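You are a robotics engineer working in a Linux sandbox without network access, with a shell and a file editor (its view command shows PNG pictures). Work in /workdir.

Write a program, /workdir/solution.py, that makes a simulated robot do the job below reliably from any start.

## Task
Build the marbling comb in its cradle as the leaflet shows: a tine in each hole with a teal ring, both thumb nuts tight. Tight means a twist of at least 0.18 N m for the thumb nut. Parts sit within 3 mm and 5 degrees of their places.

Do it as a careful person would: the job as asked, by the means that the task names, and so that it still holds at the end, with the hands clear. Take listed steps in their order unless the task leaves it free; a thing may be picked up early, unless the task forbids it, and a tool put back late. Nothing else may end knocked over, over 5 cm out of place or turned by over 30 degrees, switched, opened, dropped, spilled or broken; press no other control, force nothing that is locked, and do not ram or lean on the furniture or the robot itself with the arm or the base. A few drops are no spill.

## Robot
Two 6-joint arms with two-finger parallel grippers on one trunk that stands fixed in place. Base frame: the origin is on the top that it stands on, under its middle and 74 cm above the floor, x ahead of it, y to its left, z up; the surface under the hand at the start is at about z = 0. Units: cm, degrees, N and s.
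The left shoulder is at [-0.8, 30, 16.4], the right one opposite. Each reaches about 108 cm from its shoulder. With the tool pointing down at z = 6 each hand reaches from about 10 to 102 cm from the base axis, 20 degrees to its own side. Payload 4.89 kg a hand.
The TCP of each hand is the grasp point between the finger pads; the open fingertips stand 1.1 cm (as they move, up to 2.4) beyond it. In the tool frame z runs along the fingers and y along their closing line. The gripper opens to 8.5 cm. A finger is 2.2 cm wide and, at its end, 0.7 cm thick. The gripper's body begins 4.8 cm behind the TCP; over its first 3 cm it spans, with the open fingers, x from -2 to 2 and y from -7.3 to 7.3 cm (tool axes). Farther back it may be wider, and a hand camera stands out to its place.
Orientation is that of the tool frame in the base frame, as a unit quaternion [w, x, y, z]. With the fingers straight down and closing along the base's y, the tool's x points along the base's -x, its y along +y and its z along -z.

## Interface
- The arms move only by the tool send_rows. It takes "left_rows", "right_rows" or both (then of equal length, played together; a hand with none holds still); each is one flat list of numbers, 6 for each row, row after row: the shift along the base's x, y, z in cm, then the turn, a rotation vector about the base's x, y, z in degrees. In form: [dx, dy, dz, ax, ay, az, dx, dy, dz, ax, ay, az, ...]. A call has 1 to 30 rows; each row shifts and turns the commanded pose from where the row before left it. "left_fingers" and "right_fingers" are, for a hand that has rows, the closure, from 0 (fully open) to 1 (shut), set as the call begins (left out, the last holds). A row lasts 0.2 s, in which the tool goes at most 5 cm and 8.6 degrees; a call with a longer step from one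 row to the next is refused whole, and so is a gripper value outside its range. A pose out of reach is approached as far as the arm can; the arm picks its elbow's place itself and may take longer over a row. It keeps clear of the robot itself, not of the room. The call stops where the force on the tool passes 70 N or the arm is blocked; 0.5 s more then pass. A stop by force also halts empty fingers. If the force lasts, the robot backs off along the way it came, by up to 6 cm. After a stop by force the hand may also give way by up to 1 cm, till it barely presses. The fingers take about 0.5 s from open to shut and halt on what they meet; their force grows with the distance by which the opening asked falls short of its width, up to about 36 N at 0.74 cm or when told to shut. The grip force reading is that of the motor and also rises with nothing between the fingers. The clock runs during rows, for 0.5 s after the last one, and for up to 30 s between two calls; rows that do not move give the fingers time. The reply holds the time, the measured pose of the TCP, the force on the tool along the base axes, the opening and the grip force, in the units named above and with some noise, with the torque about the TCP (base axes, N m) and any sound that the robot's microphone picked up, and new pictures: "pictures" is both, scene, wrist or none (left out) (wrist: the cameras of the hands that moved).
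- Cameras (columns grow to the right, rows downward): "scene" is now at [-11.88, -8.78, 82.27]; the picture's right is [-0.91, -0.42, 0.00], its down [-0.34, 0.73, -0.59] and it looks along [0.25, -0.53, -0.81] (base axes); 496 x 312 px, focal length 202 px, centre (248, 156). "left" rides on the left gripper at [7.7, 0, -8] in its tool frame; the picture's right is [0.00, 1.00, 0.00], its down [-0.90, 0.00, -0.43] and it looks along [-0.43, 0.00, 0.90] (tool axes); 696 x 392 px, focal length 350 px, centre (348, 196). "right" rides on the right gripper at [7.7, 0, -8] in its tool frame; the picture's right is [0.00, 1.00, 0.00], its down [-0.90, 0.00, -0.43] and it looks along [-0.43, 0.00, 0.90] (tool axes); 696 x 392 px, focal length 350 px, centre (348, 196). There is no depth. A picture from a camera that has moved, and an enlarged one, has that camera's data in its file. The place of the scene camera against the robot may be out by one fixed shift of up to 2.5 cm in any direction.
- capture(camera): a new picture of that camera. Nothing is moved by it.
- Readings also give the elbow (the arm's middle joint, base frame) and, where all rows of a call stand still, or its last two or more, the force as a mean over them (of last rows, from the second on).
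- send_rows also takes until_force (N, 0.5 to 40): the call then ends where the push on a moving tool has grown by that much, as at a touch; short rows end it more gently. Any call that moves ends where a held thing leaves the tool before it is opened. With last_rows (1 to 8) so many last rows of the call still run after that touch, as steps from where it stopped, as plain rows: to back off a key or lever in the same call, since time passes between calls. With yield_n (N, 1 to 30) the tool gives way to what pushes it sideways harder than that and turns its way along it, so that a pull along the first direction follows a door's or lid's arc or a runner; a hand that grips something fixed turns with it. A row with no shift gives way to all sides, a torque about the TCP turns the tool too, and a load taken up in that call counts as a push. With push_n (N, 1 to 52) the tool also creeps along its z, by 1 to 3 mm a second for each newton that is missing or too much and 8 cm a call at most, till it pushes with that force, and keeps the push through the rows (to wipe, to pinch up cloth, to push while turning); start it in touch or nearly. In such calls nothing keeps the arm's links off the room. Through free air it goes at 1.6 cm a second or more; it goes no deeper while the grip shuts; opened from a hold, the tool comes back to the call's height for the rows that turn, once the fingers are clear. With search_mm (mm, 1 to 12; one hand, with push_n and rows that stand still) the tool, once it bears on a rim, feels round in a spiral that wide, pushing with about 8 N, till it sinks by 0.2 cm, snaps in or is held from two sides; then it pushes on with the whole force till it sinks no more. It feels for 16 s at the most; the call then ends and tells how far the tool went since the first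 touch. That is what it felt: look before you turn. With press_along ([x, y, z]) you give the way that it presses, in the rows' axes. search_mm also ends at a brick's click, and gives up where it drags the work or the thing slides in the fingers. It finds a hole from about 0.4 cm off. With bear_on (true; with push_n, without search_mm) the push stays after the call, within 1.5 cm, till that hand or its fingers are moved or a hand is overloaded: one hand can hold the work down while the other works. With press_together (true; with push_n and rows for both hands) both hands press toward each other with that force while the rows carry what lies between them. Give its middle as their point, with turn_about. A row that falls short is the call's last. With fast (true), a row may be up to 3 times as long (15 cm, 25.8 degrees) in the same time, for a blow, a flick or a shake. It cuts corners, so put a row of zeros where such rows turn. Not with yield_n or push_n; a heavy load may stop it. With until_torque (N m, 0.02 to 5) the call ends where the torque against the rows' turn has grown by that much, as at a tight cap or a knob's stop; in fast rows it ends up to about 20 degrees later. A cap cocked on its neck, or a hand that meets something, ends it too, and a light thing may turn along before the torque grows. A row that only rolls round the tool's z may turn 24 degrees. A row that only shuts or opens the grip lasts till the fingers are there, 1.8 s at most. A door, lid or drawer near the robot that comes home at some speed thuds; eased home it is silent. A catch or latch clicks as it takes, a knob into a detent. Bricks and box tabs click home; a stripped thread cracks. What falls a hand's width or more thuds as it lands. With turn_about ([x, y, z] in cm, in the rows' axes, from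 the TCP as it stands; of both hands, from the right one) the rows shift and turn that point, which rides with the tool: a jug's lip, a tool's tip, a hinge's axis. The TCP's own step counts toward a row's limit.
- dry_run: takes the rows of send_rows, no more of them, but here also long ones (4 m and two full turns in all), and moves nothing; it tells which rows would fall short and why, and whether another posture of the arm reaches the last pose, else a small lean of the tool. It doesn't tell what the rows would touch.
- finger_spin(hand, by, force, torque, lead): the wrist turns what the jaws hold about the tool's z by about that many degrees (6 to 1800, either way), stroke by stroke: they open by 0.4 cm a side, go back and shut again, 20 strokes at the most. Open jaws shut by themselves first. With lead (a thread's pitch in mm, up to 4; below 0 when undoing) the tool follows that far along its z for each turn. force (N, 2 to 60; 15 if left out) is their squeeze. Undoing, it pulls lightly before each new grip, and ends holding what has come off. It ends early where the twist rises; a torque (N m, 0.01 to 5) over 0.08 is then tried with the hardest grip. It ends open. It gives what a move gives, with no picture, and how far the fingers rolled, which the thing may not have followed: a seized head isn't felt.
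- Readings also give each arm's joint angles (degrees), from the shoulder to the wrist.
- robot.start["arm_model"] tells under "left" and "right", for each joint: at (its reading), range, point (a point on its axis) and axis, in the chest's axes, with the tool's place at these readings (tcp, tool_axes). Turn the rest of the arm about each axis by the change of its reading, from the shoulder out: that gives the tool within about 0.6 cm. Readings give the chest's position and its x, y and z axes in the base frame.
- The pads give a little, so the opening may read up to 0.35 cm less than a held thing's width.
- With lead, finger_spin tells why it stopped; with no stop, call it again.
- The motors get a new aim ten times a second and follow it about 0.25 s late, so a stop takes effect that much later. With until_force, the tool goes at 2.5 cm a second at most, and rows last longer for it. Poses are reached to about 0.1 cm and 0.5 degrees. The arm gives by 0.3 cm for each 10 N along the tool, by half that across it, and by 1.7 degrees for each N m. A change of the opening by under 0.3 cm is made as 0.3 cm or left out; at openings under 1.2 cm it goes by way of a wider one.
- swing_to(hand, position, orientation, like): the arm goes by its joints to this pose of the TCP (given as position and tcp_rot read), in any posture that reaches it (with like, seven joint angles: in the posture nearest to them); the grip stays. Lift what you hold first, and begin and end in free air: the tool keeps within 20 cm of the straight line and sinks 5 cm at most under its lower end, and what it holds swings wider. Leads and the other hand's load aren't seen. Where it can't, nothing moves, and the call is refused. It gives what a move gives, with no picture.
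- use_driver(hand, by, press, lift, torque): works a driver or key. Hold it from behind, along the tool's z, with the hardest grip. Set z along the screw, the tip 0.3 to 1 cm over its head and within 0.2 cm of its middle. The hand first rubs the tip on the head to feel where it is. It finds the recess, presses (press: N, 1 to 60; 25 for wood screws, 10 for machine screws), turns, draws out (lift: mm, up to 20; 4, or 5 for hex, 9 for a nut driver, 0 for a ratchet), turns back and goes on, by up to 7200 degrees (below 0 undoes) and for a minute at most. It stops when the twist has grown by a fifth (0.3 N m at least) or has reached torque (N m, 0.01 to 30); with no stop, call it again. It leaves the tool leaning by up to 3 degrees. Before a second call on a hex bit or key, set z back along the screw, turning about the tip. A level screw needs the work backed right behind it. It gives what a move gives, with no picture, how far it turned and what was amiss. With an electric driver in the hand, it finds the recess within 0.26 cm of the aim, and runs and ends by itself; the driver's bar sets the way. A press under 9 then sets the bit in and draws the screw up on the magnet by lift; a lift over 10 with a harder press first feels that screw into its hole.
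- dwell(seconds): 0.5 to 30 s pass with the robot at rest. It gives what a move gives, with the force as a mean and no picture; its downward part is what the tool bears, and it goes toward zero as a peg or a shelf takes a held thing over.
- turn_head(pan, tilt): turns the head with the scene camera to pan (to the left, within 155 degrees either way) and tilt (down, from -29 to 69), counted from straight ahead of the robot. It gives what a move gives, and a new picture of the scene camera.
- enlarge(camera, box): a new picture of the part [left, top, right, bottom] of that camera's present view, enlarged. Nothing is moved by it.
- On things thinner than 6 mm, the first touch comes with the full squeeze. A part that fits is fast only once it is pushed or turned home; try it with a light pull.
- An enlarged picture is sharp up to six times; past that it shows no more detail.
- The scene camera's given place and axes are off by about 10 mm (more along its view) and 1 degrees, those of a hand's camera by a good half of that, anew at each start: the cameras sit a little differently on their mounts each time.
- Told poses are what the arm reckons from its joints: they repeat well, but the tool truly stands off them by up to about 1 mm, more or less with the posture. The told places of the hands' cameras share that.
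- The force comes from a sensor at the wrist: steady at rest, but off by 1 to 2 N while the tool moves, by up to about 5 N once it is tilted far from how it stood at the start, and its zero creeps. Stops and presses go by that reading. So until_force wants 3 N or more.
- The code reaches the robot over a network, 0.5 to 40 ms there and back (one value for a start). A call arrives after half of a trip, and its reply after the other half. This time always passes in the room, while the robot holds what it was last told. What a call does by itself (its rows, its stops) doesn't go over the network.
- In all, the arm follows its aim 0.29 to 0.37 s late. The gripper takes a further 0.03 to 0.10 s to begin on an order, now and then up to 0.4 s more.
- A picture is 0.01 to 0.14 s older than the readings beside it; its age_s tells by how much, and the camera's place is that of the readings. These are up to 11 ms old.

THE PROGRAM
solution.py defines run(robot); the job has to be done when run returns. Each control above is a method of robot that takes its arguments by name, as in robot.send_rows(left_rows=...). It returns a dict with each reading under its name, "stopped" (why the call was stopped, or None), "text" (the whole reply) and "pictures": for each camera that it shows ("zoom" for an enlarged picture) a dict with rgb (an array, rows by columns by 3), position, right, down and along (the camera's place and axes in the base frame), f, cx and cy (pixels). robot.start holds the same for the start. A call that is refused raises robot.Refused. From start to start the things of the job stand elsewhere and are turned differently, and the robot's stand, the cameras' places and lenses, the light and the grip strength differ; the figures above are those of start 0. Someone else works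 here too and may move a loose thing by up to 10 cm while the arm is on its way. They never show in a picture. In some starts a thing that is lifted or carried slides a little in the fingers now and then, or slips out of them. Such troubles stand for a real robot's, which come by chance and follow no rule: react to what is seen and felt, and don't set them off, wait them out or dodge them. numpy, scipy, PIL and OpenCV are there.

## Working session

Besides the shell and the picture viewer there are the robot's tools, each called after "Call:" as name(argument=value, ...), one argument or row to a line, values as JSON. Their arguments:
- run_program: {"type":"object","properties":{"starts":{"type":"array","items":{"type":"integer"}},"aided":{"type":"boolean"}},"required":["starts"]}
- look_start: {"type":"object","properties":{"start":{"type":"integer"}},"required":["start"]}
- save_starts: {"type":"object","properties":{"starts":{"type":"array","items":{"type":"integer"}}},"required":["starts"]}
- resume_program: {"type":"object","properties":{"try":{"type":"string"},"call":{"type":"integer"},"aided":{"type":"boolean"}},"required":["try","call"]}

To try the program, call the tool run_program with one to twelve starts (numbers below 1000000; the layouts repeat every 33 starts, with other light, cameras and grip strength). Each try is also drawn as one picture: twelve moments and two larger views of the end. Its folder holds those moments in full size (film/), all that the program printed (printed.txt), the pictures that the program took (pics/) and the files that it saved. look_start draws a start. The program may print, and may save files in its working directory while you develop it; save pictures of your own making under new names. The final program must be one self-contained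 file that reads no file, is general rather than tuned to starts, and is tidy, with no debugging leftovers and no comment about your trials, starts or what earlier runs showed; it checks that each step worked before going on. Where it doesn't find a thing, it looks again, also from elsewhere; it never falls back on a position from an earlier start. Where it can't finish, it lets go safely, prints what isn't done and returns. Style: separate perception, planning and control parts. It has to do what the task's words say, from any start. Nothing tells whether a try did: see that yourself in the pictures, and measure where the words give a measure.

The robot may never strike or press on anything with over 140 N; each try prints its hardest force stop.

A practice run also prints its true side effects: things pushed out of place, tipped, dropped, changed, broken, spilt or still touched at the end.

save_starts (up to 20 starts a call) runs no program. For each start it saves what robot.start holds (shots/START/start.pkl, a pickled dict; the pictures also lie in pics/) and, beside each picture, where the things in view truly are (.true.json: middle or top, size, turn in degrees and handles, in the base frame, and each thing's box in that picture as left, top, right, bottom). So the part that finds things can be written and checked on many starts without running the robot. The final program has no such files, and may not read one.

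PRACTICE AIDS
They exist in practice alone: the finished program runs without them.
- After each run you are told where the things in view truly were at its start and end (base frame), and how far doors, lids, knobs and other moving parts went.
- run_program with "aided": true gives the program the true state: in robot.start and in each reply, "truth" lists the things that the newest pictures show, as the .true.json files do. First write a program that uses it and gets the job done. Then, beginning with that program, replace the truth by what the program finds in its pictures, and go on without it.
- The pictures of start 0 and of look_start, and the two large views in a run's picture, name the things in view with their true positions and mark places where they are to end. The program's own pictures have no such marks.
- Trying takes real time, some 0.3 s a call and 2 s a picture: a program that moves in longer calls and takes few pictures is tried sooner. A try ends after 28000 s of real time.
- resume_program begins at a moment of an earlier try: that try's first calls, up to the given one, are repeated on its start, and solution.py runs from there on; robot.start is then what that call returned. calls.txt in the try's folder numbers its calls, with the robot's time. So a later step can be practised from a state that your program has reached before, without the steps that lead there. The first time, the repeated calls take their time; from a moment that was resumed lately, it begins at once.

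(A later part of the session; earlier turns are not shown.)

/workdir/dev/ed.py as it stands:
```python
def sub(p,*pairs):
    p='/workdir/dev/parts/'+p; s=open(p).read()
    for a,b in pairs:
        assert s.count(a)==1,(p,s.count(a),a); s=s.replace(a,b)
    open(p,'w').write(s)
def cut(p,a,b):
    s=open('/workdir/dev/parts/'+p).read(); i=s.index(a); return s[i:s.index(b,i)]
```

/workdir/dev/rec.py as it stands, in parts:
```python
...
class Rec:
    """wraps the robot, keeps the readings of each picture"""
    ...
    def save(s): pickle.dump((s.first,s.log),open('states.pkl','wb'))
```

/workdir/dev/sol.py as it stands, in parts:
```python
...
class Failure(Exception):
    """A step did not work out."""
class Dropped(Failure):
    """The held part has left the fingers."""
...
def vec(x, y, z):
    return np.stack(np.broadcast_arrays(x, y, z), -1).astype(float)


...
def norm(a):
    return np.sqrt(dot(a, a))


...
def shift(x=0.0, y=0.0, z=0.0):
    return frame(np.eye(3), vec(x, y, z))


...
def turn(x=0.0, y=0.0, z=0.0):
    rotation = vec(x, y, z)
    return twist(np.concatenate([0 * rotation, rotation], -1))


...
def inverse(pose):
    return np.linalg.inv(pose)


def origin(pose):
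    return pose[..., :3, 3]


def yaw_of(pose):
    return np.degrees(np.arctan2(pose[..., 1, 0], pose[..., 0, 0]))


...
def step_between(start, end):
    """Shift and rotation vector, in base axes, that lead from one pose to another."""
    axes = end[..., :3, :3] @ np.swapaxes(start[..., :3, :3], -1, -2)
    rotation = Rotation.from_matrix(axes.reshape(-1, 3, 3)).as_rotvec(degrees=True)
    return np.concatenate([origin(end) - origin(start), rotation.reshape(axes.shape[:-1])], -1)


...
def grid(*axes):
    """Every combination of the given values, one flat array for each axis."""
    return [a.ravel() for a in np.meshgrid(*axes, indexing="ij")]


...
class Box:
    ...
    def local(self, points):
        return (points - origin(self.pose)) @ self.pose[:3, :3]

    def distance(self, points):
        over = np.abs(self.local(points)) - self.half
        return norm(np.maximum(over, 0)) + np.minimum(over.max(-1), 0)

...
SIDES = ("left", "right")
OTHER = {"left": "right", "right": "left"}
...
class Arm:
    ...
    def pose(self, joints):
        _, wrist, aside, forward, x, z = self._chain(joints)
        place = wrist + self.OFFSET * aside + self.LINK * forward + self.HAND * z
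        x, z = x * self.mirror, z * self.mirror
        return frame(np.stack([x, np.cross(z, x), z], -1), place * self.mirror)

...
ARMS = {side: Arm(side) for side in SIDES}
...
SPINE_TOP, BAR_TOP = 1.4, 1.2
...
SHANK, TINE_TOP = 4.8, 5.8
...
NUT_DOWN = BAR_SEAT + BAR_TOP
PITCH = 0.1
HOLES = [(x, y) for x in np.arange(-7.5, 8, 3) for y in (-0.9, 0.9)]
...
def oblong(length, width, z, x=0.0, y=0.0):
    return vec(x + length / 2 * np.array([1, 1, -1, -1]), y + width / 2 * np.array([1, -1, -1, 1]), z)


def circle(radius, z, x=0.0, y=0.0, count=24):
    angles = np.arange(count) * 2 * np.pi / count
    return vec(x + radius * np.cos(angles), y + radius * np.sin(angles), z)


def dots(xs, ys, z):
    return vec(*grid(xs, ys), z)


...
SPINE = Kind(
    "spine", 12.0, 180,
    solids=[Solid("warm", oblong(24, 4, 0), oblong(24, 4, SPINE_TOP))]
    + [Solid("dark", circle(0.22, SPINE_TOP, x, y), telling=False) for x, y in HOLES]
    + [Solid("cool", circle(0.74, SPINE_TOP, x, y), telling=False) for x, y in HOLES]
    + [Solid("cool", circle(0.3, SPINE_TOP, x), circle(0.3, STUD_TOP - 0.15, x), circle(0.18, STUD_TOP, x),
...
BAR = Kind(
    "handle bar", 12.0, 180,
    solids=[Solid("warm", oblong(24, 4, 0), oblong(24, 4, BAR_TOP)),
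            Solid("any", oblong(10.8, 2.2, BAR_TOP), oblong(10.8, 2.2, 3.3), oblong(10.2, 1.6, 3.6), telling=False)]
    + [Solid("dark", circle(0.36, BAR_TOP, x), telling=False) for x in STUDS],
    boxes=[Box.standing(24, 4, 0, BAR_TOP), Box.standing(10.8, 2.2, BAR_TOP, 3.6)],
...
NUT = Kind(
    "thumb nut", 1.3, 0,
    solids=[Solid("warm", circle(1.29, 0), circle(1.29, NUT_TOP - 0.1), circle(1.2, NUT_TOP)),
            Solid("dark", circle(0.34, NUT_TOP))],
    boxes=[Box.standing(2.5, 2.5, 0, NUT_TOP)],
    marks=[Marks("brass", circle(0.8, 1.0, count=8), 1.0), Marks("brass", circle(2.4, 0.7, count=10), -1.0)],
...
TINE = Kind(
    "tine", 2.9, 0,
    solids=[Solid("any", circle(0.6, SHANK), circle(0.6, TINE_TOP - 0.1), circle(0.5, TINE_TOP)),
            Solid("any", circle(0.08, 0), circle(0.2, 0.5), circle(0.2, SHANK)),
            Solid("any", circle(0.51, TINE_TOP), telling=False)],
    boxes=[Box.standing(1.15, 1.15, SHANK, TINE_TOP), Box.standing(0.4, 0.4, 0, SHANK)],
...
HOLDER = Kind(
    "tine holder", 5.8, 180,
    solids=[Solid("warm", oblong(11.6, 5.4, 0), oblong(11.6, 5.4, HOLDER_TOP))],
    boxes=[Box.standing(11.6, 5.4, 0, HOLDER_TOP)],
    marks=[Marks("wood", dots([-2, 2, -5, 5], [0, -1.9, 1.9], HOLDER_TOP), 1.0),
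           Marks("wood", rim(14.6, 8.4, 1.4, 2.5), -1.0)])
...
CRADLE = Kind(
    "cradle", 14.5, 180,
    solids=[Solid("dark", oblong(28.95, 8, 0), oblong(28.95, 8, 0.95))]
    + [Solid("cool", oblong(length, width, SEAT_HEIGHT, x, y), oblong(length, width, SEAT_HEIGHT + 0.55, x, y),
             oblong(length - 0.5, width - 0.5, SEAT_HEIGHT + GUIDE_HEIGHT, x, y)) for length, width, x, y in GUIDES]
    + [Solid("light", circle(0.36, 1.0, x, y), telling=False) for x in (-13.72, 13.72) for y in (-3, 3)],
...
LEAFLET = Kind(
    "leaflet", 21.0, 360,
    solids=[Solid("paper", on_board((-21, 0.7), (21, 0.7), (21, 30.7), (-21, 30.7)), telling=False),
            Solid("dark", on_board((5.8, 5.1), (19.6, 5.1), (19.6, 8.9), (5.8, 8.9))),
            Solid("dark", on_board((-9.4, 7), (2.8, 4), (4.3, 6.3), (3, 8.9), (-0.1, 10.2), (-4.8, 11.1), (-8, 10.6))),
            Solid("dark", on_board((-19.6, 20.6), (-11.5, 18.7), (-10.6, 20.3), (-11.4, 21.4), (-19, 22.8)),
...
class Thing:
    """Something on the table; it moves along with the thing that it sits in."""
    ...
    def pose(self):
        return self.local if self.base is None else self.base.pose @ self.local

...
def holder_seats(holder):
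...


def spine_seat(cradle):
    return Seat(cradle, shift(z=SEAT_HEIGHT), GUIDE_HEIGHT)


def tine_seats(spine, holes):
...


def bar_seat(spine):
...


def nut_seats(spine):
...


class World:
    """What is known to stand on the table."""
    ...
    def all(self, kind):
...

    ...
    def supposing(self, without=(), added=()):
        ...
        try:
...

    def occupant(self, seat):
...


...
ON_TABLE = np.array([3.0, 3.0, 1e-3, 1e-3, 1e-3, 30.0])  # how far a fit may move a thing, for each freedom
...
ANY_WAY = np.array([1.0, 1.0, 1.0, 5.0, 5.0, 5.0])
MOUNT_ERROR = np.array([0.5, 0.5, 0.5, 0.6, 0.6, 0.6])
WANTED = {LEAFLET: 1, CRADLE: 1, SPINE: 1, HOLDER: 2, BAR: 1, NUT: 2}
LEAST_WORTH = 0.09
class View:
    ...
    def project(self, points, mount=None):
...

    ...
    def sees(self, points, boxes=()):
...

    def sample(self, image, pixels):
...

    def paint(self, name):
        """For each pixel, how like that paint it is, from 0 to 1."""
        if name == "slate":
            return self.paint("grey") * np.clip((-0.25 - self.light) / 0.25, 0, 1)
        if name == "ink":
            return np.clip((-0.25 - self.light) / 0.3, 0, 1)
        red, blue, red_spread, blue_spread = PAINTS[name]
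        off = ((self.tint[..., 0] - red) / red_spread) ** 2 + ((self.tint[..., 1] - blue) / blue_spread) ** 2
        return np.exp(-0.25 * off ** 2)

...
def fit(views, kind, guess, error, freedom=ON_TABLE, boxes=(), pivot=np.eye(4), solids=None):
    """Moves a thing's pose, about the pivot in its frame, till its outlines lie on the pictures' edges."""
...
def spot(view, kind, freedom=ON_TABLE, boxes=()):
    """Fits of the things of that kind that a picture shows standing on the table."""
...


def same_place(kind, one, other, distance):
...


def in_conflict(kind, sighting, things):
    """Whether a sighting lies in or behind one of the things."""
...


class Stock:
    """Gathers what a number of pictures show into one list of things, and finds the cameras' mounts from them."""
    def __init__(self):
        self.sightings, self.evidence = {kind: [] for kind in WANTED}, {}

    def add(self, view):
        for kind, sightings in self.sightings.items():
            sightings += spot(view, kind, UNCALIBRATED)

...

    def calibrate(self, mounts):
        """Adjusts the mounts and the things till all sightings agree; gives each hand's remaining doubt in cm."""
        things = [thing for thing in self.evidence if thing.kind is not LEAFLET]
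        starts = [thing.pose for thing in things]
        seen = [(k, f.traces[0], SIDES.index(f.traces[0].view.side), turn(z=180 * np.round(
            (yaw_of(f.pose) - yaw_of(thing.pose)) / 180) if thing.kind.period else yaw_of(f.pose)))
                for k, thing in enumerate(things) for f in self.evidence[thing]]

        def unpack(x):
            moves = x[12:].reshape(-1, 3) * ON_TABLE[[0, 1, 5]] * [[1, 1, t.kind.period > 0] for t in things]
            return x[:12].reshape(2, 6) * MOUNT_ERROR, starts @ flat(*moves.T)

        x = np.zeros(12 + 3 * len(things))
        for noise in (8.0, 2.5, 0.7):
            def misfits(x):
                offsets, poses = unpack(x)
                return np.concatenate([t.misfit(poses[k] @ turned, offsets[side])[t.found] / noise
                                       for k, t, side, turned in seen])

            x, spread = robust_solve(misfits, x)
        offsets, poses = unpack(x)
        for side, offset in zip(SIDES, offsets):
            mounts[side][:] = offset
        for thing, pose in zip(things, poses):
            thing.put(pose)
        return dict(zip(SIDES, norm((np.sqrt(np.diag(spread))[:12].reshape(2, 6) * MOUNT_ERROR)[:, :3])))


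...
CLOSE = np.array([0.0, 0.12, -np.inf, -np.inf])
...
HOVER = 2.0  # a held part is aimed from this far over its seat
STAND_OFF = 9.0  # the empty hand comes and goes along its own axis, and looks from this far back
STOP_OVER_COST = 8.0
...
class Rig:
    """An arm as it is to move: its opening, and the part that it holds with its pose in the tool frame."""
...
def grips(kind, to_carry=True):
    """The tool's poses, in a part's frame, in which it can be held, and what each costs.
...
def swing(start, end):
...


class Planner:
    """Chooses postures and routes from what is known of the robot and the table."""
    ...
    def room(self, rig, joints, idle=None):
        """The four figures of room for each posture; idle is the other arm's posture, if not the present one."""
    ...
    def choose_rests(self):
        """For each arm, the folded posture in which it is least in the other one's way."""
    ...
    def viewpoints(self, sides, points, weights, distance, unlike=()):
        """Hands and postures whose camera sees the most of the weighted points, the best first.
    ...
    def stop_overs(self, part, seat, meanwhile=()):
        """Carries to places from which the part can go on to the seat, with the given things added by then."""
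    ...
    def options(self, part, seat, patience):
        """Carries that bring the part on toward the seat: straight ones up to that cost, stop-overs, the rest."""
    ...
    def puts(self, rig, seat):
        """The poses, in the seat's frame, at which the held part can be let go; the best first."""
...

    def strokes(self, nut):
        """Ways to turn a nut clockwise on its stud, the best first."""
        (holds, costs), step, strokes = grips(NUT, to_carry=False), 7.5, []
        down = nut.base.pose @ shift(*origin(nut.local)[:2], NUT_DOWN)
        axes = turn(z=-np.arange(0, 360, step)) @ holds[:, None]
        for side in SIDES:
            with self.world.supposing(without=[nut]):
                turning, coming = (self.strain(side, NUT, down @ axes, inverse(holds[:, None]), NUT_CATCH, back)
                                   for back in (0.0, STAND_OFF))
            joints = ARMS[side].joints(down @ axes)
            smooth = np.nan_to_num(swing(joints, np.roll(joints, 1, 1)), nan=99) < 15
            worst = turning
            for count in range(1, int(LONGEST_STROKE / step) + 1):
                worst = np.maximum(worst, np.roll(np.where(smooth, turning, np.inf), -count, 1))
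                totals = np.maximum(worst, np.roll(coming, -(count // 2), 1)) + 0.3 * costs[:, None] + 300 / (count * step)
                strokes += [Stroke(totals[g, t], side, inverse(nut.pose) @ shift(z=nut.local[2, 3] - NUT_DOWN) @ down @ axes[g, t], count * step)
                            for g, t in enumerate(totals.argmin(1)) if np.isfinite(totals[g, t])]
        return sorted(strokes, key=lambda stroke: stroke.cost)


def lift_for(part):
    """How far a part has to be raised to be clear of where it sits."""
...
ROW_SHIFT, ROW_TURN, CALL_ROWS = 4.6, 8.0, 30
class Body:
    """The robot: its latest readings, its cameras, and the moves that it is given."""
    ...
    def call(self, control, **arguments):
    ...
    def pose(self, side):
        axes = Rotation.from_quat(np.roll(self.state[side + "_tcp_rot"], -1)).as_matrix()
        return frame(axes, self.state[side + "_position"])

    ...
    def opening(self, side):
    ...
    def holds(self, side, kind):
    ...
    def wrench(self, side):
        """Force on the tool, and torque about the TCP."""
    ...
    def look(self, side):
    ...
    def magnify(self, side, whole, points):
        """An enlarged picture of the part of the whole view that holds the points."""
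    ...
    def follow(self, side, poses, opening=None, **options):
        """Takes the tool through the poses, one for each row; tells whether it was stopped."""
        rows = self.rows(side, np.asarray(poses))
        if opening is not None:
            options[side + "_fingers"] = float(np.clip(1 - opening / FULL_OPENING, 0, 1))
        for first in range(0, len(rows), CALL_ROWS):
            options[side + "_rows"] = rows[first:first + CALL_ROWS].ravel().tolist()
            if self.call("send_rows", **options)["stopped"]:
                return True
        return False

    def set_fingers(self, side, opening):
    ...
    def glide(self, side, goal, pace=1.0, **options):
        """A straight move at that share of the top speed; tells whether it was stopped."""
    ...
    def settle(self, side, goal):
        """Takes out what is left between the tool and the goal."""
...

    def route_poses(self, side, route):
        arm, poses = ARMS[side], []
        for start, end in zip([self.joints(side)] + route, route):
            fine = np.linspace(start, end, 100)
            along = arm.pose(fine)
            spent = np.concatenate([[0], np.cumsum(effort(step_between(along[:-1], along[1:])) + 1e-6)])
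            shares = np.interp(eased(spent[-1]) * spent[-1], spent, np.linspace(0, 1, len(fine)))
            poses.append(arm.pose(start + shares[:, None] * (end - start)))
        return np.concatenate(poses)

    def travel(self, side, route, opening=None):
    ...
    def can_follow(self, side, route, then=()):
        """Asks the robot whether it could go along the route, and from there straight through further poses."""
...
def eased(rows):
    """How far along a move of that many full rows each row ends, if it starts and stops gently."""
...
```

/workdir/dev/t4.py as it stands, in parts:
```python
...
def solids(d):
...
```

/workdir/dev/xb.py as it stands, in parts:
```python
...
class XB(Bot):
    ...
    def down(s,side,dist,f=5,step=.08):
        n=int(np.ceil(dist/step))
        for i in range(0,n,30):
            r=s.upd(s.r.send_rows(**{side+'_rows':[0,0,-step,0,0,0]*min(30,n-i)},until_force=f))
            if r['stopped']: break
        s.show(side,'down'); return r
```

```bash
cd /workdir/dev; python3 - <<'E'
from ed import *
P='50_planning.py'
sub(P,(cut(P,"    def strokes(self, nut):","        axes = turn(z=-np"),'''    def strokes(self, seat):
        """Ways to turn a nut clockwise on that stud, the best first."""
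        (holds, costs), step, strokes = grips(NUT, to_carry=False), 7.5, []
        down = seat.pose @ shift(z=NUT_DOWN - seat.local[2, 3])
'''),
("supposing(without=[nut]):","supposing(without=[self.world.occupant(seat)]):"),
("inverse(nut.pose) @ shift(z=nut.local[2, 3] - NUT_DOWN) @ down @ axes[g, t]","axes[g, t]"))
sub('45_stock.py',('''    def calibrate(self''','''    def leads(self):
        """Points of things that are still wanted and that some picture hints at."""
        lacking = [kind for kind, count in WANTED.items() if sum(t.kind is kind for t in self.evidence) < count]
        hints = [(f.worth, carry(f.pose, kind.marks[0].points)) for kind in lacking for f in self.sightings[kind]
                 if not in_conflict(kind, f, self.evidence)]
        return [points for _, points in sorted(hints, key=lambda hint: -hint[0])]

    def bare_table(self):
        """Points among the job's things, 1 cm apart, at which the pictures show nothing else."""
        boxes = [thing.boxes()[0] for thing in self.evidence if thing.kind is not LEAFLET]
        corners = np.concatenate([carry(box.pose, oblong(*2 * box.half[:2], 0))[:, :2] for box in boxes])
        cells = dots(*(np.arange(np.floor(axis.min()) - 3, axis.max() + 4) for axis in corners.T), 0)
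        sides = ConvexHull(corners).equations
        cells = cells[(cells[:, :2] @ sides[:, :2].T + sides[:, 2]).max(1) < 3]
        bare = np.min([box.distance(cells) for box in boxes], 0) < 1.5
        for view in self.views:
            table = view.paint("grey") * (np.abs(view.light) < 0.35)
            bare |= view.sees(cells) & (view.sample(table, view.project(cells)) > 0.5)
        return cells[bare]

    def calibrate(self'''),
("        self.sightings, self.evidence = {kind: [] for kind in WANTED}, {}","        self.views, self.sightings, self.evidence = [], {kind: [] for kind in WANTED}, {}"),
("    def add(self, view):\n","    def add(self, view):\n        self.views.append(view)\n"))
open('parts/46_checks.py','w').write('''def ringed_holes(view, spine):
    """The holes that have a teal ring, or None if the picture does not tell for every hole."""
    rings = np.array([carry(spine.pose, circle(0.52, SPINE_TOP, x, y, 12)) for x, y in HOLES])
    seen = view.sees(rings)
    teal = (view.sample(view.paint("teal"), view.project(rings)) * seen).sum(1) / np.maximum(seen.sum(1), 1)
    if (seen.mean(1) < 0.5).any() or (np.abs(teal - 0.3) < 0.1).any():
        return None
    return [hole for hole, share in zip(HOLES, teal) if share > 0.3]


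def shows_tine(view, pose, boxes):
    """Whether a tine's white head shows where that pose puts it; None if the place is out of sight."""
    top = carry(pose, circle(0.3, TINE_TOP, count=8))
    if view.sees(top, boxes).mean() < 0.7:
        return None
    head = fit([view], TINE, pose, 0.25, np.array([0.12, 0.12, 0.1, 0.5, 0.5, 1e-3]), boxes, solids=TINE.solids[:1])
    white = view.sample(view.paint("white"), view.project(carry(head.pose, circle(0.3, TINE_TOP, count=8)))).mean()
    print("   tine?", round(head.shown, 2), round(white, 2))
    return head.shown > 0.5 and white > 0.4


def fit_held(views, kind, tool, held):
    """Where a held part sits in the fingers: the pads let it slide and swivel between them, but little else."""
    def attempt(slide, error):
        return fit(views, kind, tool @ slide @ held, error, IN_FINGERS, pivot=inverse(held) @ PADS)

    best = attempt(np.eye(4), 0.8 if kind.period else 0.25)
    if best.shown < 0.8:
        x, z, swivel = grid((-0.6, 0, 0.6), (-0.3, 0.3), (-16, -6, 6, 16))
        slides = PADS @ shift(x, 0, z) @ turn(y=swivel) @ inverse(PADS)
        best = max([best] + [attempt(slide, 0.4) for slide in slides], key=lambda f: f.shown * min(f.in_view, best.in_view))
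    return best


''')
sub('40_perception.py',("MOUNT_ERROR =","NEARLY_KNOWN = np.array([0.2, 0.2, 0.15, 0.4, 0.4, 0.5])\nIN_FINGERS = np.array([0.5, 0.1, 0.4, 1.2, 6.0, 0.6])\nPADS = shift(z=1.7)  # where the pads bear on a part, in the tool frame\nMOUNT_ERROR ="),
('''        if name == "ink":''','''        if name == "white":
            return self.paint("grey") * np.clip((self.light + 0.1) / 0.2, 0, 1)
        if name == "ink":'''))
sub('60_control.py',('''            if self.call("send_rows", **options)["stopped"]:
                return True
''','''            stopped = self.call("send_rows", **options)["stopped"]
            if stopped and "left the tool" in stopped:
                raise Dropped(f"the part slipped from the {side} hand")
            if stopped:
                return True
'''),
('''    def route_poses(''','''    def lower(self, side, goal, entry, touch):
        """Goes straight down to the goal or a touch, creeping at the end and at that height over it.

        Gives how far the tool stays short.
        """
        heights = [self.pose(side)[2, 3] - goal[2, 3]]
        while heights[-1] > 0:
            creep = heights[-1] < 0.5 or -0.5 < heights[-1] - entry < 0.6
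            heights.append(max(0.0, heights[-1] - (0.1 if creep else 0.3)))
        self.follow(side, shift(z=heights[1:] or [0.0]) @ goal, until_force=touch)
        return self.pose(side)[2, 3] - goal[2, 3]

    def route_poses('''))
E
cat > parts/70_job.py <<'E'
# =============================================================================
# Job
# =============================================================================

TABLE = dots(np.arange(-8, 81, 4), np.arange(-108, 109, 4), 0)  # where things are looked for
PROBES = [(0, 0), (0, 0), (0.16, 0), (-0.16, 0), (0, 0.16), (0, -0.16), (0.3, 0), (-0.3, 0)]
TIGHT = 0.28


class Mover:
    """Brings the arms to postures, one at a time, by planned routes that the robot has confirmed."""

    def __init__(self, body, planner):
        self.body, self.planner = body, planner

    def go(self, rig, joints, then=()):
        """Tells whether there was a way to the posture, and on through the further poses."""
        route = self.planner.route(rig, joints)
        if route is None or not self.body.can_follow(rig.side, route, then):
            print("   no way", route is None, self.body.state["text"][:250] if route is not None else joints.round())
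            return False
        self.body.travel(rig.side, route)
        return True

    def empty(self, side):
        return Rig(side, self.body.opening(side))

    def park(self, side):
        rest = self.planner.rest.get(side)
        return rest is None or swing(self.body.joints(side), rest) < 3 or self.go(self.empty(side), rest)

    def prepare(self, side, opening=None):
        """Gets the other arm out of this one's way, and sets this one's fingers."""
        if not (self.park(OTHER[side]) or self.park(side) and self.park(OTHER[side])):
            raise Failure(f"the {OTHER[side]} arm finds no way to its rest")
        if opening and abs(self.body.opening(side) - opening) > 0.3:
            self.body.set_fingers(side, opening)

    def look_at(self, points, distance, weights=None, sides=SIDES, unlike=()):
        weights = np.ones(len(points)) if weights is None else weights
        for side, joints in self.planner.viewpoints(sides, points, weights, distance, unlike)[:12]:
            self.prepare(side)
            if self.go(self.empty(side), joints):
                return self.body.look(side)
        raise Failure("no camera can be brought to the place")


class Scout:
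    """Finds the things and keeps the world true to the pictures."""

    def __init__(self, body, world, mover):
        self.body, self.world, self.mover = body, world, mover

    def likely_places(self):
        """Weights for the table's points: high before the hands, low far from them."""
        middle = np.mean([self.body.robot.start[side + "_position"] for side in SIDES], 0) * [0, 1, 0] + [28, 0, 0]
        weights = np.exp(-norm((TABLE - middle) / [32, 48, 1]) ** 4) + 0.02 * np.exp(-norm(TABLE - middle) / 60)
        return weights * np.all([norm(TABLE - arm.foot) > 9 for arm in ARMS.values()], 0)

    def survey(self):
        """Looks about till every part is found; then finds the cameras' mounts from closer looks."""
        stock, weights, followed = Stock(), self.likely_places(), []
        views = [self.body.look(side) for side in SIDES]
        for _ in range(16):
            for view in views:
                stock.add(view)
                self.world.things = stock.things()
                weights[view.sees(TABLE, self.world.boxes()) & (norm(TABLE - origin(view.pose)) < 75)] *= 0.15
            if len(self.world.things) == sum(WANTED.values()):
                break
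            for box in self.world.boxes():
                weights[box.distance(TABLE) < 1] = 0
            leads = [lead for lead in stock.leads() if all(norm(lead[0] - done) > 3 for done in followed)]
            if leads and len(stock.views) > 3 + 2 * len(followed):
                followed.append(leads[0][0])
                views = [self.mover.look_at(leads[0], 42)]
            else:
                views = [self.mover.look_at(TABLE, 50, weights)]
        else:
            raise Failure("not all parts were found")
        stock.calibrate(self.body.mounts)
        self.mover.planner.choose_rests()
        for side in sorted(SIDES, key=lambda side: side != views[-1].side):
            self.calibrate(stock, side)
        self.world.bare = stock.bare_table()
        for holder in self.world.all(HOLDER):
            self.world.things += [Thing(TINE, seat.local, holder) for seat in holder_seats(holder)]

    def calibrate(self, stock, side):
        things = [thing for thing in self.world.things if thing.kind.period == 180]
        points = [carry(thing.pose, oblong(*2 * thing.kind.boxes[0].half[:2], 2)) for thing in things]
        weights = np.repeat([3.0 if thing.kind is SPINE else 1.0 for thing in things], 4)
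        poses = []
        while len(poses) < 5:
            stock.add(self.mover.look_at(np.concatenate(points), 30, weights, [side], poses))
            poses.append(self.body.pose(side))
            self.world.things = stock.things()
            doubt = stock.calibrate(self.body.mounts)[side]
            print("   mount", side, self.body.mounts[side].round(2), round(doubt, 3))
            if len(poses) > 1 and doubt < 0.05:
                return

    def others(self, thing):
        return self.world.boxes(but=[thing])

    def confirm(self, thing, view):
        """Fits a thing that stands on the table anew; searches for it and fails if it is no longer about there."""
        before = thing.pose
        found = fit([view], thing.kind, before, 0.6, ON_TABLE, self.others(thing))
        print("   confirm", thing.kind.name, round(found.shown, 2), round(found.in_view, 2), step_between(before, found.pose).round(2))
        if found.shown < 0.7 or found.in_view < 0.25:
            self.search(thing, view)
        else:
            thing.put(found.pose)
        if not same_place(thing.kind, before, thing.pose, 1.0) or found.shown < 0.7:
            raise Failure(f"the {thing.kind.name} is not where it was")

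    def search(self, thing, view=None):
        """Finds a thing again: round where it was, then farther off."""
        weights = np.exp(-(norm((TABLE - origin(thing.pose))[:, :2]) / 11) ** 2) + 0.003 * self.likely_places()
        with self.world.supposing(without=[t for t in self.world.things if thing in (t, t.base)]):
            for _ in range(10):
                view = view or self.mover.look_at(TABLE, 36, weights)
                for found in spot(view, thing.kind, boxes=self.world.boxes()):
                    if found.worth > LEAST_WORTH and not in_conflict(thing.kind, found, self.world.things):
                        thing.base, thing.local = None, found.pose
                        return
                weights[view.sees(TABLE, self.world.boxes()) & (norm(TABLE - origin(view.pose)) < 60)] *= 0.2
                view = None
        raise Failure(f"the {thing.kind.name} was not found again")

    def read_rings(self, spine):
        points, poses = carry(spine.pose, vec(*np.transpose(HOLES), SPINE_TOP)), []
        for _ in range(4):
            view = self.mover.look_at(points, 24, unlike=poses)
            poses.append(self.body.pose(view.side))
            holes = ringed_holes(view, Thing(SPINE, fit([view], SPINE, spine.pose, 0.4, NEARLY_KNOWN, self.others(spine)).pose))
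            if holes:
                return holes
        raise Failure("the rings could not be read")


class Carrier:
    """Takes parts and puts them in their seats."""

    def __init__(self, body, world, planner, mover, scout):
        self.body, self.world, self.planner, self.mover, self.scout = body, world, planner, mover, scout

    def bring(self, part, seat):
        """Gets the part into the seat, by way of a stop-over if need be."""
        patience = STOP_OVER_COST
        for _ in range(8):
            try:
                if self.carry(part, self.planner.options(part, seat, patience)) is seat:
                    return
                patience = np.inf
            except Failure as failure:
                print(f"Trying again: {failure}.")
                if part not in self.world.things:
                    raise
        raise Failure(f"the {part.kind.name} could not be put in its place")

    def carry(self, part, moves):
        """Makes the first of the moves that the robot can make; gives its seat."""
        move = next((move for move in moves if self.approach(part, move)), None)
        if move is None:
            raise Failure(f"no hand can carry the {part.kind.name}")
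        print(f"{self.body.state['time']:.0f} carry", part.kind.name, move.side, round(move.cost, 1), origin(part.pose).round(1), origin(move.seat.pose).round(1))
        rig = self.take(part, move)
        self.put(part, rig, move.seat)
        return move.seat

    def approach(self, part, move):
        """Goes to the stand-off over the part, if the robot confirms both ends of the move."""
        side, seat, arm = move.side, move.seat, ARMS[move.side]
        self.mover.prepare(side, part.kind.hold.opening)
        with self.world.supposing(without=[part]):
            places = self.planner.puts(Rig(side, part.kind.hold.width, part.kind, inverse(move.grip)), seat)[:2]
        for tool in [seat.pose @ place @ move.grip for place in places]:
            route = self.planner.route(self.mover.empty(side), arm.joints(shift(z=seat.depth + HOVER) @ tool))
            if route is not None and self.body.can_follow(side, route, [tool, tool @ shift(z=-STAND_OFF)]):
                tool = part.pose @ move.grip
                return self.mover.go(self.mover.empty(side), arm.joints(tool @ shift(z=-STAND_OFF)),
                                     [tool, shift(z=lift_for(part)) @ tool])
            print("   put not confirmed", route is None, self.body.state["text"][:250])
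        return False

    def take(self, part, move):
        body, side, kind = self.body, move.side, part.kind
        for back in (5.0, 0.0):
            view = body.look(side)
            self.scout.confirm(part.base or part, view)
            if kind is TINE and part.base and shows_tine(view, part.pose, self.scout.others(part)) is False:
                raise Failure("the tine is not in its holder")
            tool = part.pose @ move.grip
            if body.glide(side, tool @ shift(z=-back), 0.3, **({} if back else {"until_force": 7})):
                body.glide(side, tool @ shift(z=-STAND_OFF), 0.4)
                raise Failure(f"the fingers met something on their way to the {kind.name}")
        body.settle(side, tool)
        body.set_fingers(side, 0)
        if not body.holds(side, kind):
            body.set_fingers(side, kind.hold.opening)
            body.glide(side, tool @ shift(z=-STAND_OFF), 0.4)
            raise Failure(f"the fingers missed the {kind.name}")
        rig = Rig(side, kind.hold.width, kind, inverse(body.pose(side)) @ part.pose)
        self.world.things.remove(part)
        body.glide(side, shift(z=lift_for(part)) @ body.pose(side), 0.25)
        return rig

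    def sight(self, rig, seat=None, seat_pose=None):
        """Looks where the part sits in the fingers; given a seat, also gives where that is."""
        body, side, kind = self.body, rig.side, rig.kind
        if not body.holds(side, kind):
            raise Dropped(f"the {kind.name} slipped from the {side} hand")
        views, tool = [body.look(side)], body.pose(side)
        if not kind.period:
            points = [carry(tool @ rig.held, solid.corners) for solid in kind.solids]
            if seat:
                points.append(carry(seat_pose, circle(1.2, seat.depth)))
            views.append(body.magnify(side, views[0], np.concatenate(points)))
        found = fit_held(views[-1:], kind, tool, rig.held)
        print("   held", round(found.shown, 2), round(found.in_view, 2), (step_between(rig.held, inverse(tool) @ found.pose)).round(2))
        if found.shown > 0.5:
            rig.held = inverse(tool) @ found.pose
        if seat and seat.base:
            boxes = self.scout.others(seat.base) + Thing(kind, tool @ rig.held).boxes()
            base = fit(views, seat.base.kind, seat_pose @ inverse(seat.local), 0.3, NEARLY_KNOWN, boxes,
                       seat.local @ shift(z=seat.depth))
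            print("   base", round(base.shown, 2), round(base.in_view, 2), step_between(seat_pose, base.pose @ seat.local).round(2))
            if base.shown > 0.5:
                return base.pose @ seat.local
        return seat_pose

    def hover(self, rig, seat):
        """Brings the held part over its seat; gives its place in the seat's frame, and the seat's pose as seen."""
        arm = ARMS[rig.side]
        for place in self.planner.puts(rig, seat)[:6]:
            over = shift(z=seat.depth + HOVER) @ seat.pose @ place
            beside = [shift(z=4) @ over @ shift(y=y) for y in (6, -6) if rig.kind.period and seat.base]
            beside.sort(key=lambda pose: -self.planner.room(rig, arm.joints(pose @ inverse(rig.held)))[0])
            for first in beside + [over]:
                tools = np.array([first, over, seat.pose @ place]) @ inverse(rig.held)
                joints = arm.joints(tools[0])
                if (self.planner.room(rig, joints) >= CLOSE).all() and self.mover.go(rig, joints, tools[1:]):
                    return place, self.sight(rig, seat, seat.pose)
        raise Failure(f"the {rig.kind.name} cannot be brought over its place")

    def put(self, part, rig, seat):
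        body, side, kind = self.body, rig.side, rig.kind
        self.sight(rig)
        place, target = self.hover(rig, seat)
        entry = seat.depth - place[2, 3]
        for probe in PROBES:
            for _ in range(3):
                held, before = rig.held, target
                body.settle(side, shift(z=entry + 1.5) @ target @ place @ shift(*probe) @ inverse(held))
                target = self.sight(rig, None if kind.period else seat, target)
                if norm(origin(target @ place @ inverse(rig.held)) - origin(before @ place @ inverse(held))) < 0.07:
                    break
            tool = target @ place @ shift(*probe) @ inverse(rig.held)
            body.settle(side, shift(z=entry + 1.5) @ tool)
            press = 0.0 if seat.fall else 0.15
            short = body.lower(side, shift(z=-press) @ tool, entry + press, kind.hold.touch) - press
            print("   lowered", probe, round(short, 2), body.wrench(side)[0])
            if short < max(0.3, entry / 2, entry - 1.2):
                break
            body.glide(side, shift(z=1.5) @ body.pose(side), 0.3)
        else:
            raise Failure(f"the {kind.name} does not go into its place")
        body.set_fingers(side, kind.hold.opening)
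        part.base, part.local = seat.base, seat.local @ shift(z=-place[2, 3]) @ place
        self.world.things.append(part)
        body.glide(side, body.pose(side) @ shift(z=-STAND_OFF), 0.3)
        self.check_seated(part, body.look(side))

    def check_seated(self, part, view):
        if part.kind is TINE:
            seated = shows_tine(view, part.pose, self.scout.others(part))
        else:
            found = fit([view], part.kind, part.pose, 0.5, ANY_WAY * (1 if part.kind.period else 0.3), self.scout.others(part))
            off = step_between(part.pose, found.pose)
            print("   seated", round(found.shown, 2), round(found.in_view, 2), off.round(2))
            seated = found.shown > 0.5 and norm(off[:3]) < 0.45
        if not seated:
            raise Failure(f"the {part.kind.name} is not in its place")


class Tightener:
    """Screws the nuts down in strokes, turning the hand about the stud."""

    def __init__(self, body, world, planner, mover):
        self.body, self.world, self.planner, self.mover = body, world, planner, mover

    def screw(self, seat, turns, torque):
        """Turns the nut by that many turns at most; tells whether the twist reached the torque."""
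        body, nut = self.body, self.world.occupant(seat)
        nut.local = shift(*origin(nut.local))
        stroke = next((stroke for stroke in self.planner.strokes(seat)[:12] if self.approach(nut, stroke)), None)
        if stroke is None:
            raise Failure("no hand can turn the nut")
        side, middle = stroke.side, stroke.arc / 2
        print(f"{body.state['time']:.0f} screw", side, stroke.arc, round(stroke.cost, 1))
        whole = body.look(side)
        view = body.magnify(side, whole, carry(nut.pose, circle(2.0, 0.7)))
        found = fit([view], NUT, nut.pose, 0.3, NEARLY_KNOWN, self.world.boxes(but=[nut]))
        print("   nut", round(found.shown, 2), step_between(nut.pose, found.pose).round(2))
        centre = shift(*(origin(found.pose) - origin(nut.pose)) * [1, 1, 0]) @ nut.pose
        body.glide(side, centre @ turn(z=-middle) @ stroke.grip, 0.3, until_force=8)
        angle, left, tight = middle, 360.0 * turns, False
        while left > 5 and not tight:
            body.follow(side, self.arc(centre, stroke, angle, 0, 1.0))
            body.settle(side, centre @ stroke.grip)
            free = body.wrench(side)
            body.set_fingers(side, 0)
            held = body.wrench(side)
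            if not body.holds(side, NUT):
                raise Failure("the fingers missed the nut")
            tight = body.follow(side, self.arc(centre, stroke, 0, min(stroke.arc, left), 0.6, PITCH), until_torque=torque)
            angle = (yaw_of(centre @ stroke.grip @ inverse(body.pose(side)) @ np.eye(4)) + 20) % 360 - 20
            force, moment = body.wrench(side)
            lever = (origin(body.pose(side)) - origin(centre)) / 100
            print("   stroke", round(angle), tight, "free", free[0], free[1][2], "shut", held[0], held[1][2], "end", force, moment[2],
                  round(moment[2] + np.cross(lever, force)[2], 3))
            body.set_fingers(side, NUT.hold.opening)
            sunk = shift(z=-PITCH * angle / 360)
            centre, nut.local, left = sunk @ centre, sunk @ nut.local, left - angle
        body.follow(side, self.arc(centre, stroke, angle, middle, 1.0))
        body.glide(side, body.pose(side) @ shift(z=-STAND_OFF), 0.3)
        return tight

    @staticmethod
    def arc(centre, stroke, start, end, pace, pitch=0.0):
        angles = start + (end - start) * eased(abs(end - start) / ROW_TURN / pace)
        return shift(z=-pitch * angles / 360) @ centre @ turn(z=-angles) @ stroke.grip

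    def approach(self, nut, stroke):
        side = stroke.side
        self.mover.prepare(side, NUT.hold.opening)
        angles = stroke.arc * np.array([4, 3, 2, 1, 0, 2, 4, 5, 6, 7, 8]) / 8
        tools = nut.pose @ turn(z=-angles) @ stroke.grip
        return self.mover.go(self.mover.empty(side), ARMS[side].joints(tools[0] @ shift(z=-STAND_OFF)), tools)


class Job:
    def __init__(self, robot):
        self.body, self.world = Body(robot), World()
        self.planner = Planner(self.body, self.world)
        self.mover = Mover(self.body, self.planner)
        self.scout = Scout(self.body, self.world, self.mover)
        self.carrier = Carrier(self.body, self.world, self.planner, self.mover, self.scout)
        self.tightener = Tightener(self.body, self.world, self.planner, self.mover)

    @property
    def spine(self):
        return self.world.all(SPINE)[0]

    def seat_spine(self):
        self.carrier.bring(self.spine, spine_seat(self.world.all(CRADLE)[0]))

    def set_tines(self):
        seats = tine_seats(self.spine, self.scout.read_rings(self.spine))
        while empty := [seat for seat in seats if not self.world.occupant(seat)]:
            _, tine, seat = self.planner.pairs([t for t in self.world.all(TINE) if t.base is not self.spine], empty)[0]
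            self.carrier.bring(tine, seat)

    def lay_bar(self):
        """Nuts that the laid bar would put out of the arms' reach are fetched nearer first."""
        bar, seat = self.world.all(BAR)[0], bar_seat(self.spine)
        laid = Thing(BAR, seat.local, self.spine)
        with self.world.supposing(without=[bar], added=[laid]):
            pairs = self.planner.pairs(self.world.all(NUT), nut_seats(self.spine))
        for cost, nut, stud in pairs:
            if cost > STOP_OVER_COST:
                self.carrier.carry(nut, self.planner.stop_overs(nut, stud, [laid]))
        self.carrier.bring(bar, seat)

    def fasten_nuts(self):
        seats = sorted(nut_seats(self.spine), key=lambda seat: -min([s.cost for s in self.planner.strokes(seat)], default=0))
        for k, seat in enumerate(seats):
            loose = [nut for nut in self.world.all(NUT) if nut.base is not self.spine]
            nut = next(nut for _, nut, stud in self.planner.pairs(loose, seats[k:]) if stud is seat)
            self.carrier.bring(nut, seat)
            self.tightener.screw(seat, 5.3, 0.2)
        for seat in (seats[1], seats[0], seats[1]):
            self.tightener.screw(seat, 2, TIGHT)


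def run(robot):
    job = Job(robot)
    steps = [("find the parts", job.scout.survey), ("seat the spine", job.seat_spine), ("set the tines", job.set_tines),
             ("lay the handle bar", job.lay_bar), ("fasten the nuts", job.fasten_nuts)]
    for k, (name, step) in enumerate(steps):
        try:
            step()
        except Failure as failure:
            print(f"Stopped, as {failure}. Not done: {', '.join(name for name, _ in steps[k:])}.")
            break
    for side in SIDES:
        job.mover.park(side)
E
cat > hook.py <<'E'


_run = run
def run(robot):
    import sys, traceback, pickle, time
    sys.path.insert(0, '/workdir/dev')
    from rec import Rec
    np.set_printoptions(suppress=True, linewidth=200, precision=2)
    robot = Rec(robot)
    try:
        _run(robot)
    except Exception:
        traceback.print_exc(file=sys.stdout)
    print('END', robot.state['time'], 'cpu', time.process_time())
    robot.save()
E
cat > mk.sh <<'E'
#!/bin/sh
cd /workdir/dev; sh build.sh; cat sol.py hook.py > ../solution.py; python3 -m py_compile ../solution.py
E
sh mk.sh
```

```text
(no output)
```

Call:
run_program(
  starts=[2,4],
)

```text
start 2: the program ran to its end; ended at 182 s after 123 calls; force stops 0; side effects: none; picture: runs/017_start2/film.png
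truly, at the start (base frame, cm): comb spine middle [27.7, -20.9, 2.4], turned -19.0 degrees; comb tine middle [29.5, -1.1, 3.3], turned -126.0 degrees; comb tine middle [30.4, -71.4, 3.3], turned -76.0 degrees; comb tine middle [31.5, -75.3, 3.3], turned -76.0 degrees; comb tine middle [32.7, -79.1, 3.3], turned -76.0 degrees; comb handle bar middle [17.2, -59.6, 1.8], turned -24.0 degrees; thumb nut middle [49.1, -12.3, 0.7], turned 134.0 degrees; thumb nut middle [35.8, -54.7, 0.7], turned -70.0 degrees; tine holder middle [31.6, -75.3, 1.4], turned -74.0 degrees; tine holder middle [27.0, -4.2, 1.4], turned -128.0 degrees; walnut bow tie middle [34.0, 9.5, 0.7], turned 8.0 degrees; walnut bow tie middle [28.5, 9.5, 0.7], turned 3.0 degrees; walnut bow tie middle [23.0, 9.5, 0.7], turned -6.0 degrees; walnut bow tie middle [17.5, 9.5, 0.7], turned 4.0 degrees; short frame bar middle [23.0, 19.1, 0.9], turned -3.0 degrees
truly, at the end (base frame, cm): comb spine middle [20.5, -41.0, 7.2], turned -90.0 degrees; comb tine middle [19.7, -39.5, 4.3], turned -44.0 degrees; comb tine middle [19.7, -33.4, 4.3], turned 45.0 degrees; comb handle bar middle [17.2, -59.6, 1.8], turned -24.0 degrees; thumb nut middle [49.1, -12.3, 0.7], turned 134.0 degrees; frame leaflet middle [51.9, 45.0, 13.3], turned -90.0 degrees; short frame bar middle [23.0, 27.1, 0.9], turned 3.0 degrees; walnut bow tie middle [34.0, 9.5, 0.7], turned 8.0 degrees; short frame bar middle [23.0, 19.1, 0.9], turned -3.0 degrees; walnut bow tie middle [28.5, 9.5, 0.7], turned 3.0 degrees
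   mount right [-0.21  0.05  0.33 -0.79  0.05  0.11] 0.043
   mount right [-0.2   0.01  0.33 -0.84  0.04  0.13] 0.033
   mount left [-0.16  0.25  0.11  0.3  -0.05  0.48] 0.06
   mount left [ 0.01  0.51  0.23  0.56 -0.25  0.38] 0.045
73 carry spine left 2.9 [ 27.6 -20.8   0. ] [ 20.4 -40.9   4.8]
   confirm spine 1.0 0.84 [ 0.1  -0.08 -0.    0.    0.   -0.02]
   confirm spine 1.0 0.81 [ 0.03 -0.02 -0.    0.    0.   -0.02]
   held 0.94 0.53 [-0.01 -0.    0.04  0.18  0.12 -0.  ]
   held 0.92 0.49 [-0.08 -0.06  0.05 -0.05  0.2   0.  ]
   base 1.0 0.11 [ 0.03 -0.07  0.05 -0.05 -0.02  0.13]
   held 0.87 0.53 [-0.01  0.03 -0.    0.07 -0.07  0.05]
   lowered (0, 0) 0.37 [-1.2 -4.   8. ]
   seated 0.83 0.84 [ 0.   -0.24 -0.06  0.18  0.04  0.06]
105 carry tine left 0.5 [24.4 -7.3  0.4] [ 19.5 -33.4   1.4]
   confirm tine holder 0.97 0.98 [ 0.   -0.05 -0.   -0.   -0.    0.05]
   tine? 1.0 1.0
   confirm tine holder 0.97 0.91 [ 0.01 -0.03 -0.   -0.   -0.   -0.08]
   tine? 0.9 1.0
   held 0.9 0.84 [ 0.04  0.03 -0.1  -0.11  0.93 -0.03]
   held 0.96 0.78 [-0.05  0.05  0.08  0.53 -0.24 -0.  ]
   base 1.0 0.44 [-0.06 -0.04 -0.01  0.1   0.03  0.11]
   held 0.97 0.77 [-0.03  0.04  0.05 -0.05 -0.   -0.01]
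   base 0.98 0.42 [-0.03  0.03  0.01  0.09  0.03  0.07]
   lowered (0, 0) 0.05 [-0.6 -0.4 -1. ]
   tine? 0.86 1.0
142 carry tine left 0.6 [29.4 -1.1  0.4] [ 19.5 -39.4   1.4]
   confirm tine holder 0.99 1.0 [-0.01  0.16 -0.    0.    0.    0.01]
   tine? 1.0 1.0
   confirm tine holder 1.0 0.86 [-0.02 -0.01 -0.    0.   -0.    0.02]
   tine? 1.0 1.0
   held 0.89 0.8 [ 0.02  0.04 -0.09  0.76 -1.32 -0.05]
   held 0.92 0.83 [-0.   -0.09 -0.03  0.03  0.2  -0.03]
   base 0.99 0.87 [-0.07 -0.16 -0.02  0.13 -0.33 -0.04]
   held 0.95 0.91 [-0.01 -0.03  0.07 -0.07  0.27 -0.  ]
   base 0.99 0.86 [-0.02  0.04 -0.02 -0.01 -0.03  0.01]
   lowered (0, 0) -0.01 [-0.5 -1.7 -1.3]
   tine? 0.47 1.0
Trying again: the tine is not in its place.
Trying again: no hand can carry the tine.
Trying again: no hand can carry the tine.
Trying again: no hand can carry the tine.
Trying again: no hand can carry the tine.
Trying again: no hand can carry the tine.
Trying again: no hand can carry the tine.
Trying again: no hand can carry the tine.
Stopped, as the tine could not be put in its place. Not done: set the tines, lay the handle bar, fasten the nuts.
END 181.8 cpu 26.288479074

start 4: the program ran to its end; ended at 196 s after 144 calls; force stops 0; side effects: none; picture: runs/017_start4/film.png
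truly, at the start (base frame, cm): comb spine middle [27.0, -16.1, 2.4], turned 14.0 degrees; comb tine middle [21.1, 1.7, 3.3], turned -84.0 degrees; comb tine middle [21.4, -2.3, 3.3], turned -84.0 degrees; comb tine middle [21.7, -6.3, 3.3], turned -84.0 degrees; comb tine middle [20.5, -62.8, 3.3], turned -67.0 degrees; comb handle bar middle [53.1, -68.4, 1.8], turned -123.0 degrees; thumb nut middle [31.5, -1.7, 0.7], turned -112.0 degrees; thumb nut middle [31.0, -53.9, 0.7], turned 147.0 degrees; comb leaflet middle [53.2, -27.2, 13.3], turned -96.0 degrees; tine holder middle [21.4, -2.3, 1.4], turned -86.0 degrees; walnut bow tie middle [34.0, 14.5, 0.7], turned 8.0 degrees; tine holder middle [22.2, -66.4, 1.4], turned -65.0 degrees; walnut bow tie middle [28.5, 14.5, 0.7], turned 3.0 degrees
truly, at the end (base frame, cm): comb spine middle [20.5, -36.0, 7.2], turned 90.0 degrees; comb tine middle [19.6, -34.5, 4.3], turned 59.0 degrees; comb tine middle [19.6, -40.5, 4.3], turned -23.0 degrees; comb tine middle [20.5, -62.8, 3.3], turned -67.0 degrees; comb handle bar middle [53.1, -68.4, 1.8], turned -123.0 degrees; thumb nut middle [31.0, -53.9, 0.7], turned 147.0 degrees; comb leaflet middle [53.2, -27.2, 13.3], turned -96.0 degrees; tine holder middle [22.2, -66.4, 1.4], turned -65.0 degrees; tine holder middle [21.4, -2.3, 1.4], turned -86.0 degrees
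.3  0.2  1.2]
   seated 1.0 0.8 [0.11 0.07 0.09 0.07 0.09 0.13]
119 carry tine left 0.6 [21.4 -2.3  0.4] [ 19.6 -34.6   1.4]
   confirm tine holder 0.98 0.96 [ 0.02 -0.02  0.    0.    0.   -0.02]
   tine? 1.0 1.0
   confirm tine holder 0.97 0.92 [-0.01 -0.02  0.    0.    0.    0.02]
   tine? 1.0 1.0
   held 0.96 0.8 [ 0.1   0.   -0.22  0.69 -1.17  0.01]
   held 0.93 0.79 [-0.01  0.07  0.24 -0.59 -0.05 -0.01]
   base 1.0 0.59 [ 0.13  0.16  0.07 -0.05 -0.02  0.14]
   held 0.94 0.81 [-0.06 -0.03  0.02 -0.02  0.03 -0.  ]
   base 0.99 0.59 [-0.03 -0.01  0.03 -0.04  0.02 -0.02]
   held 0.93 0.78 [ 0.06  0.07 -0.01 -0.15 -0.08  0.01]
   base 0.99 0.59 [ 0.04  0.02 -0.02 -0.05 -0.01  0.01]
   lowered (0, 0) -0.04 [0.1 0.4 0.6]
   tine? 0.93 1.0
160 carry tine left 0.6 [21.7 -6.3  0.4] [ 19.5 -40.6   1.4]
   confirm tine holder 0.96 0.93 [-0.    0.04  0.    0.   -0.    0.07]
   tine? 1.0 1.0
   confirm tine holder 0.98 0.91 [ 0.04 -0.01  0.    0.   -0.   -0.04]
   tine? 1.0 1.0
   held 0.92 0.83 [ 0.02  0.   -0.15  0.99 -1.25 -0.05]
   held 0.94 0.83 [ 0.02  0.01 -0.12 -0.1  -0.44 -0.  ]
   base 1.0 0.76 [ 0.1   0.05  0.07  0.05 -0.1  -0.  ]
   held 0.95 0.82 [-0.03  0.01  0.06  0.02  0.28  0.01]
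   base 1.0 0.74 [-0.02 -0.03 -0.   -0.03 -0.04  0.02]
   lowered (0, 0) 4.51 [0.5 0.1 1.2]
   held 0.95 0.82 [ 0.01  0.02 -0.   -0.19 -0.09  0.01]
   base 1.0 0.74 [ 0.04  0.01  0.   -0.02  0.01 -0.01]
Trying again: the part slipped from the left hand.
Stopped, as the part slipped from the left hand. Not done: set the tines, lay the handle bar, fasten the nuts.
Traceback (most recent call last):
  File "solution.py", line 1909, in run
    _run(robot)
    ~~~~^^^^^^^
  File "solution.py", line 1898, in run
    job.mover.park(side)
    ~~~~~~~~~~~~~~^^^^^^
  File "solution.py", line 1529, in park
    return rest is None or swing(self.body.joints(side), rest) < 3 or self.go(self.empty(side), rest)
                                                                      ~~~~~~~^^^^^^^^^^^^^^^^^^^^^^^^
  File "solution.py", line 1521, in go
    self.body.travel(rig.side, route)
    ~~~~~~~~~~~~~~~~^^^^^^^^^^^^^^^^^
  File "solution.py", line 1469, in travel
    if self.follow(side, np.concatenate([poses, poses[-1:]]), opening):
       ~~~~~~~~~~~^^^^^^^^^^^^^^^^^^^^^^^^^^^^^^^^^^^^^^^^^^^^^^^^^^^^
  File "solution.py", line 1422, in follow
    raise Dropped(f"the part slipped from the {side} hand")
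<run_path>.Dropped: the part slipped from the left hand
END 195.7 cpu 25.89167331
```

```bash
cd /workdir; wc -l dev/parts/*; tail -16 runs/017_start4/calls.txt | cut -c1-330; ls runs/017_start4/pics | tail -12
```

```text
  199 dev/parts/10_geometry.py
  138 dev/parts/20_robot.py
  251 dev/parts/30_parts.py
  264 dev/parts/40_perception.py
   93 dev/parts/45_stock.py
   34 dev/parts/46_checks.py
  366 dev/parts/50_planning.py
  154 dev/parts/60_control.py
  399 dev/parts/70_job.py
 1898 total
129 178.2 s send_rows
130 179.1 s send_rows
131 179.9 s send_rows
132 182.7 s send_rows
133 184.0 s send_rows
134 184.8 s send_rows
135 185.7 s send_rows
136 186.5 s send_rows
137 186.5 s capture
138 186.5 s enlarge
139 187.7 s send_rows
140 188.6 s send_rows
141 189.4 s send_rows
142 194.7 s send_rows
143 194.7 s dry_run
144 195.7 s send_rows
145_left.json
145_left.png
146_zoom.json
146_zoom.png
150_left.json
150_left.png
151_zoom.json
151_zoom.png
161_left.json
161_left.png
162_zoom.json
162_zoom.png
```

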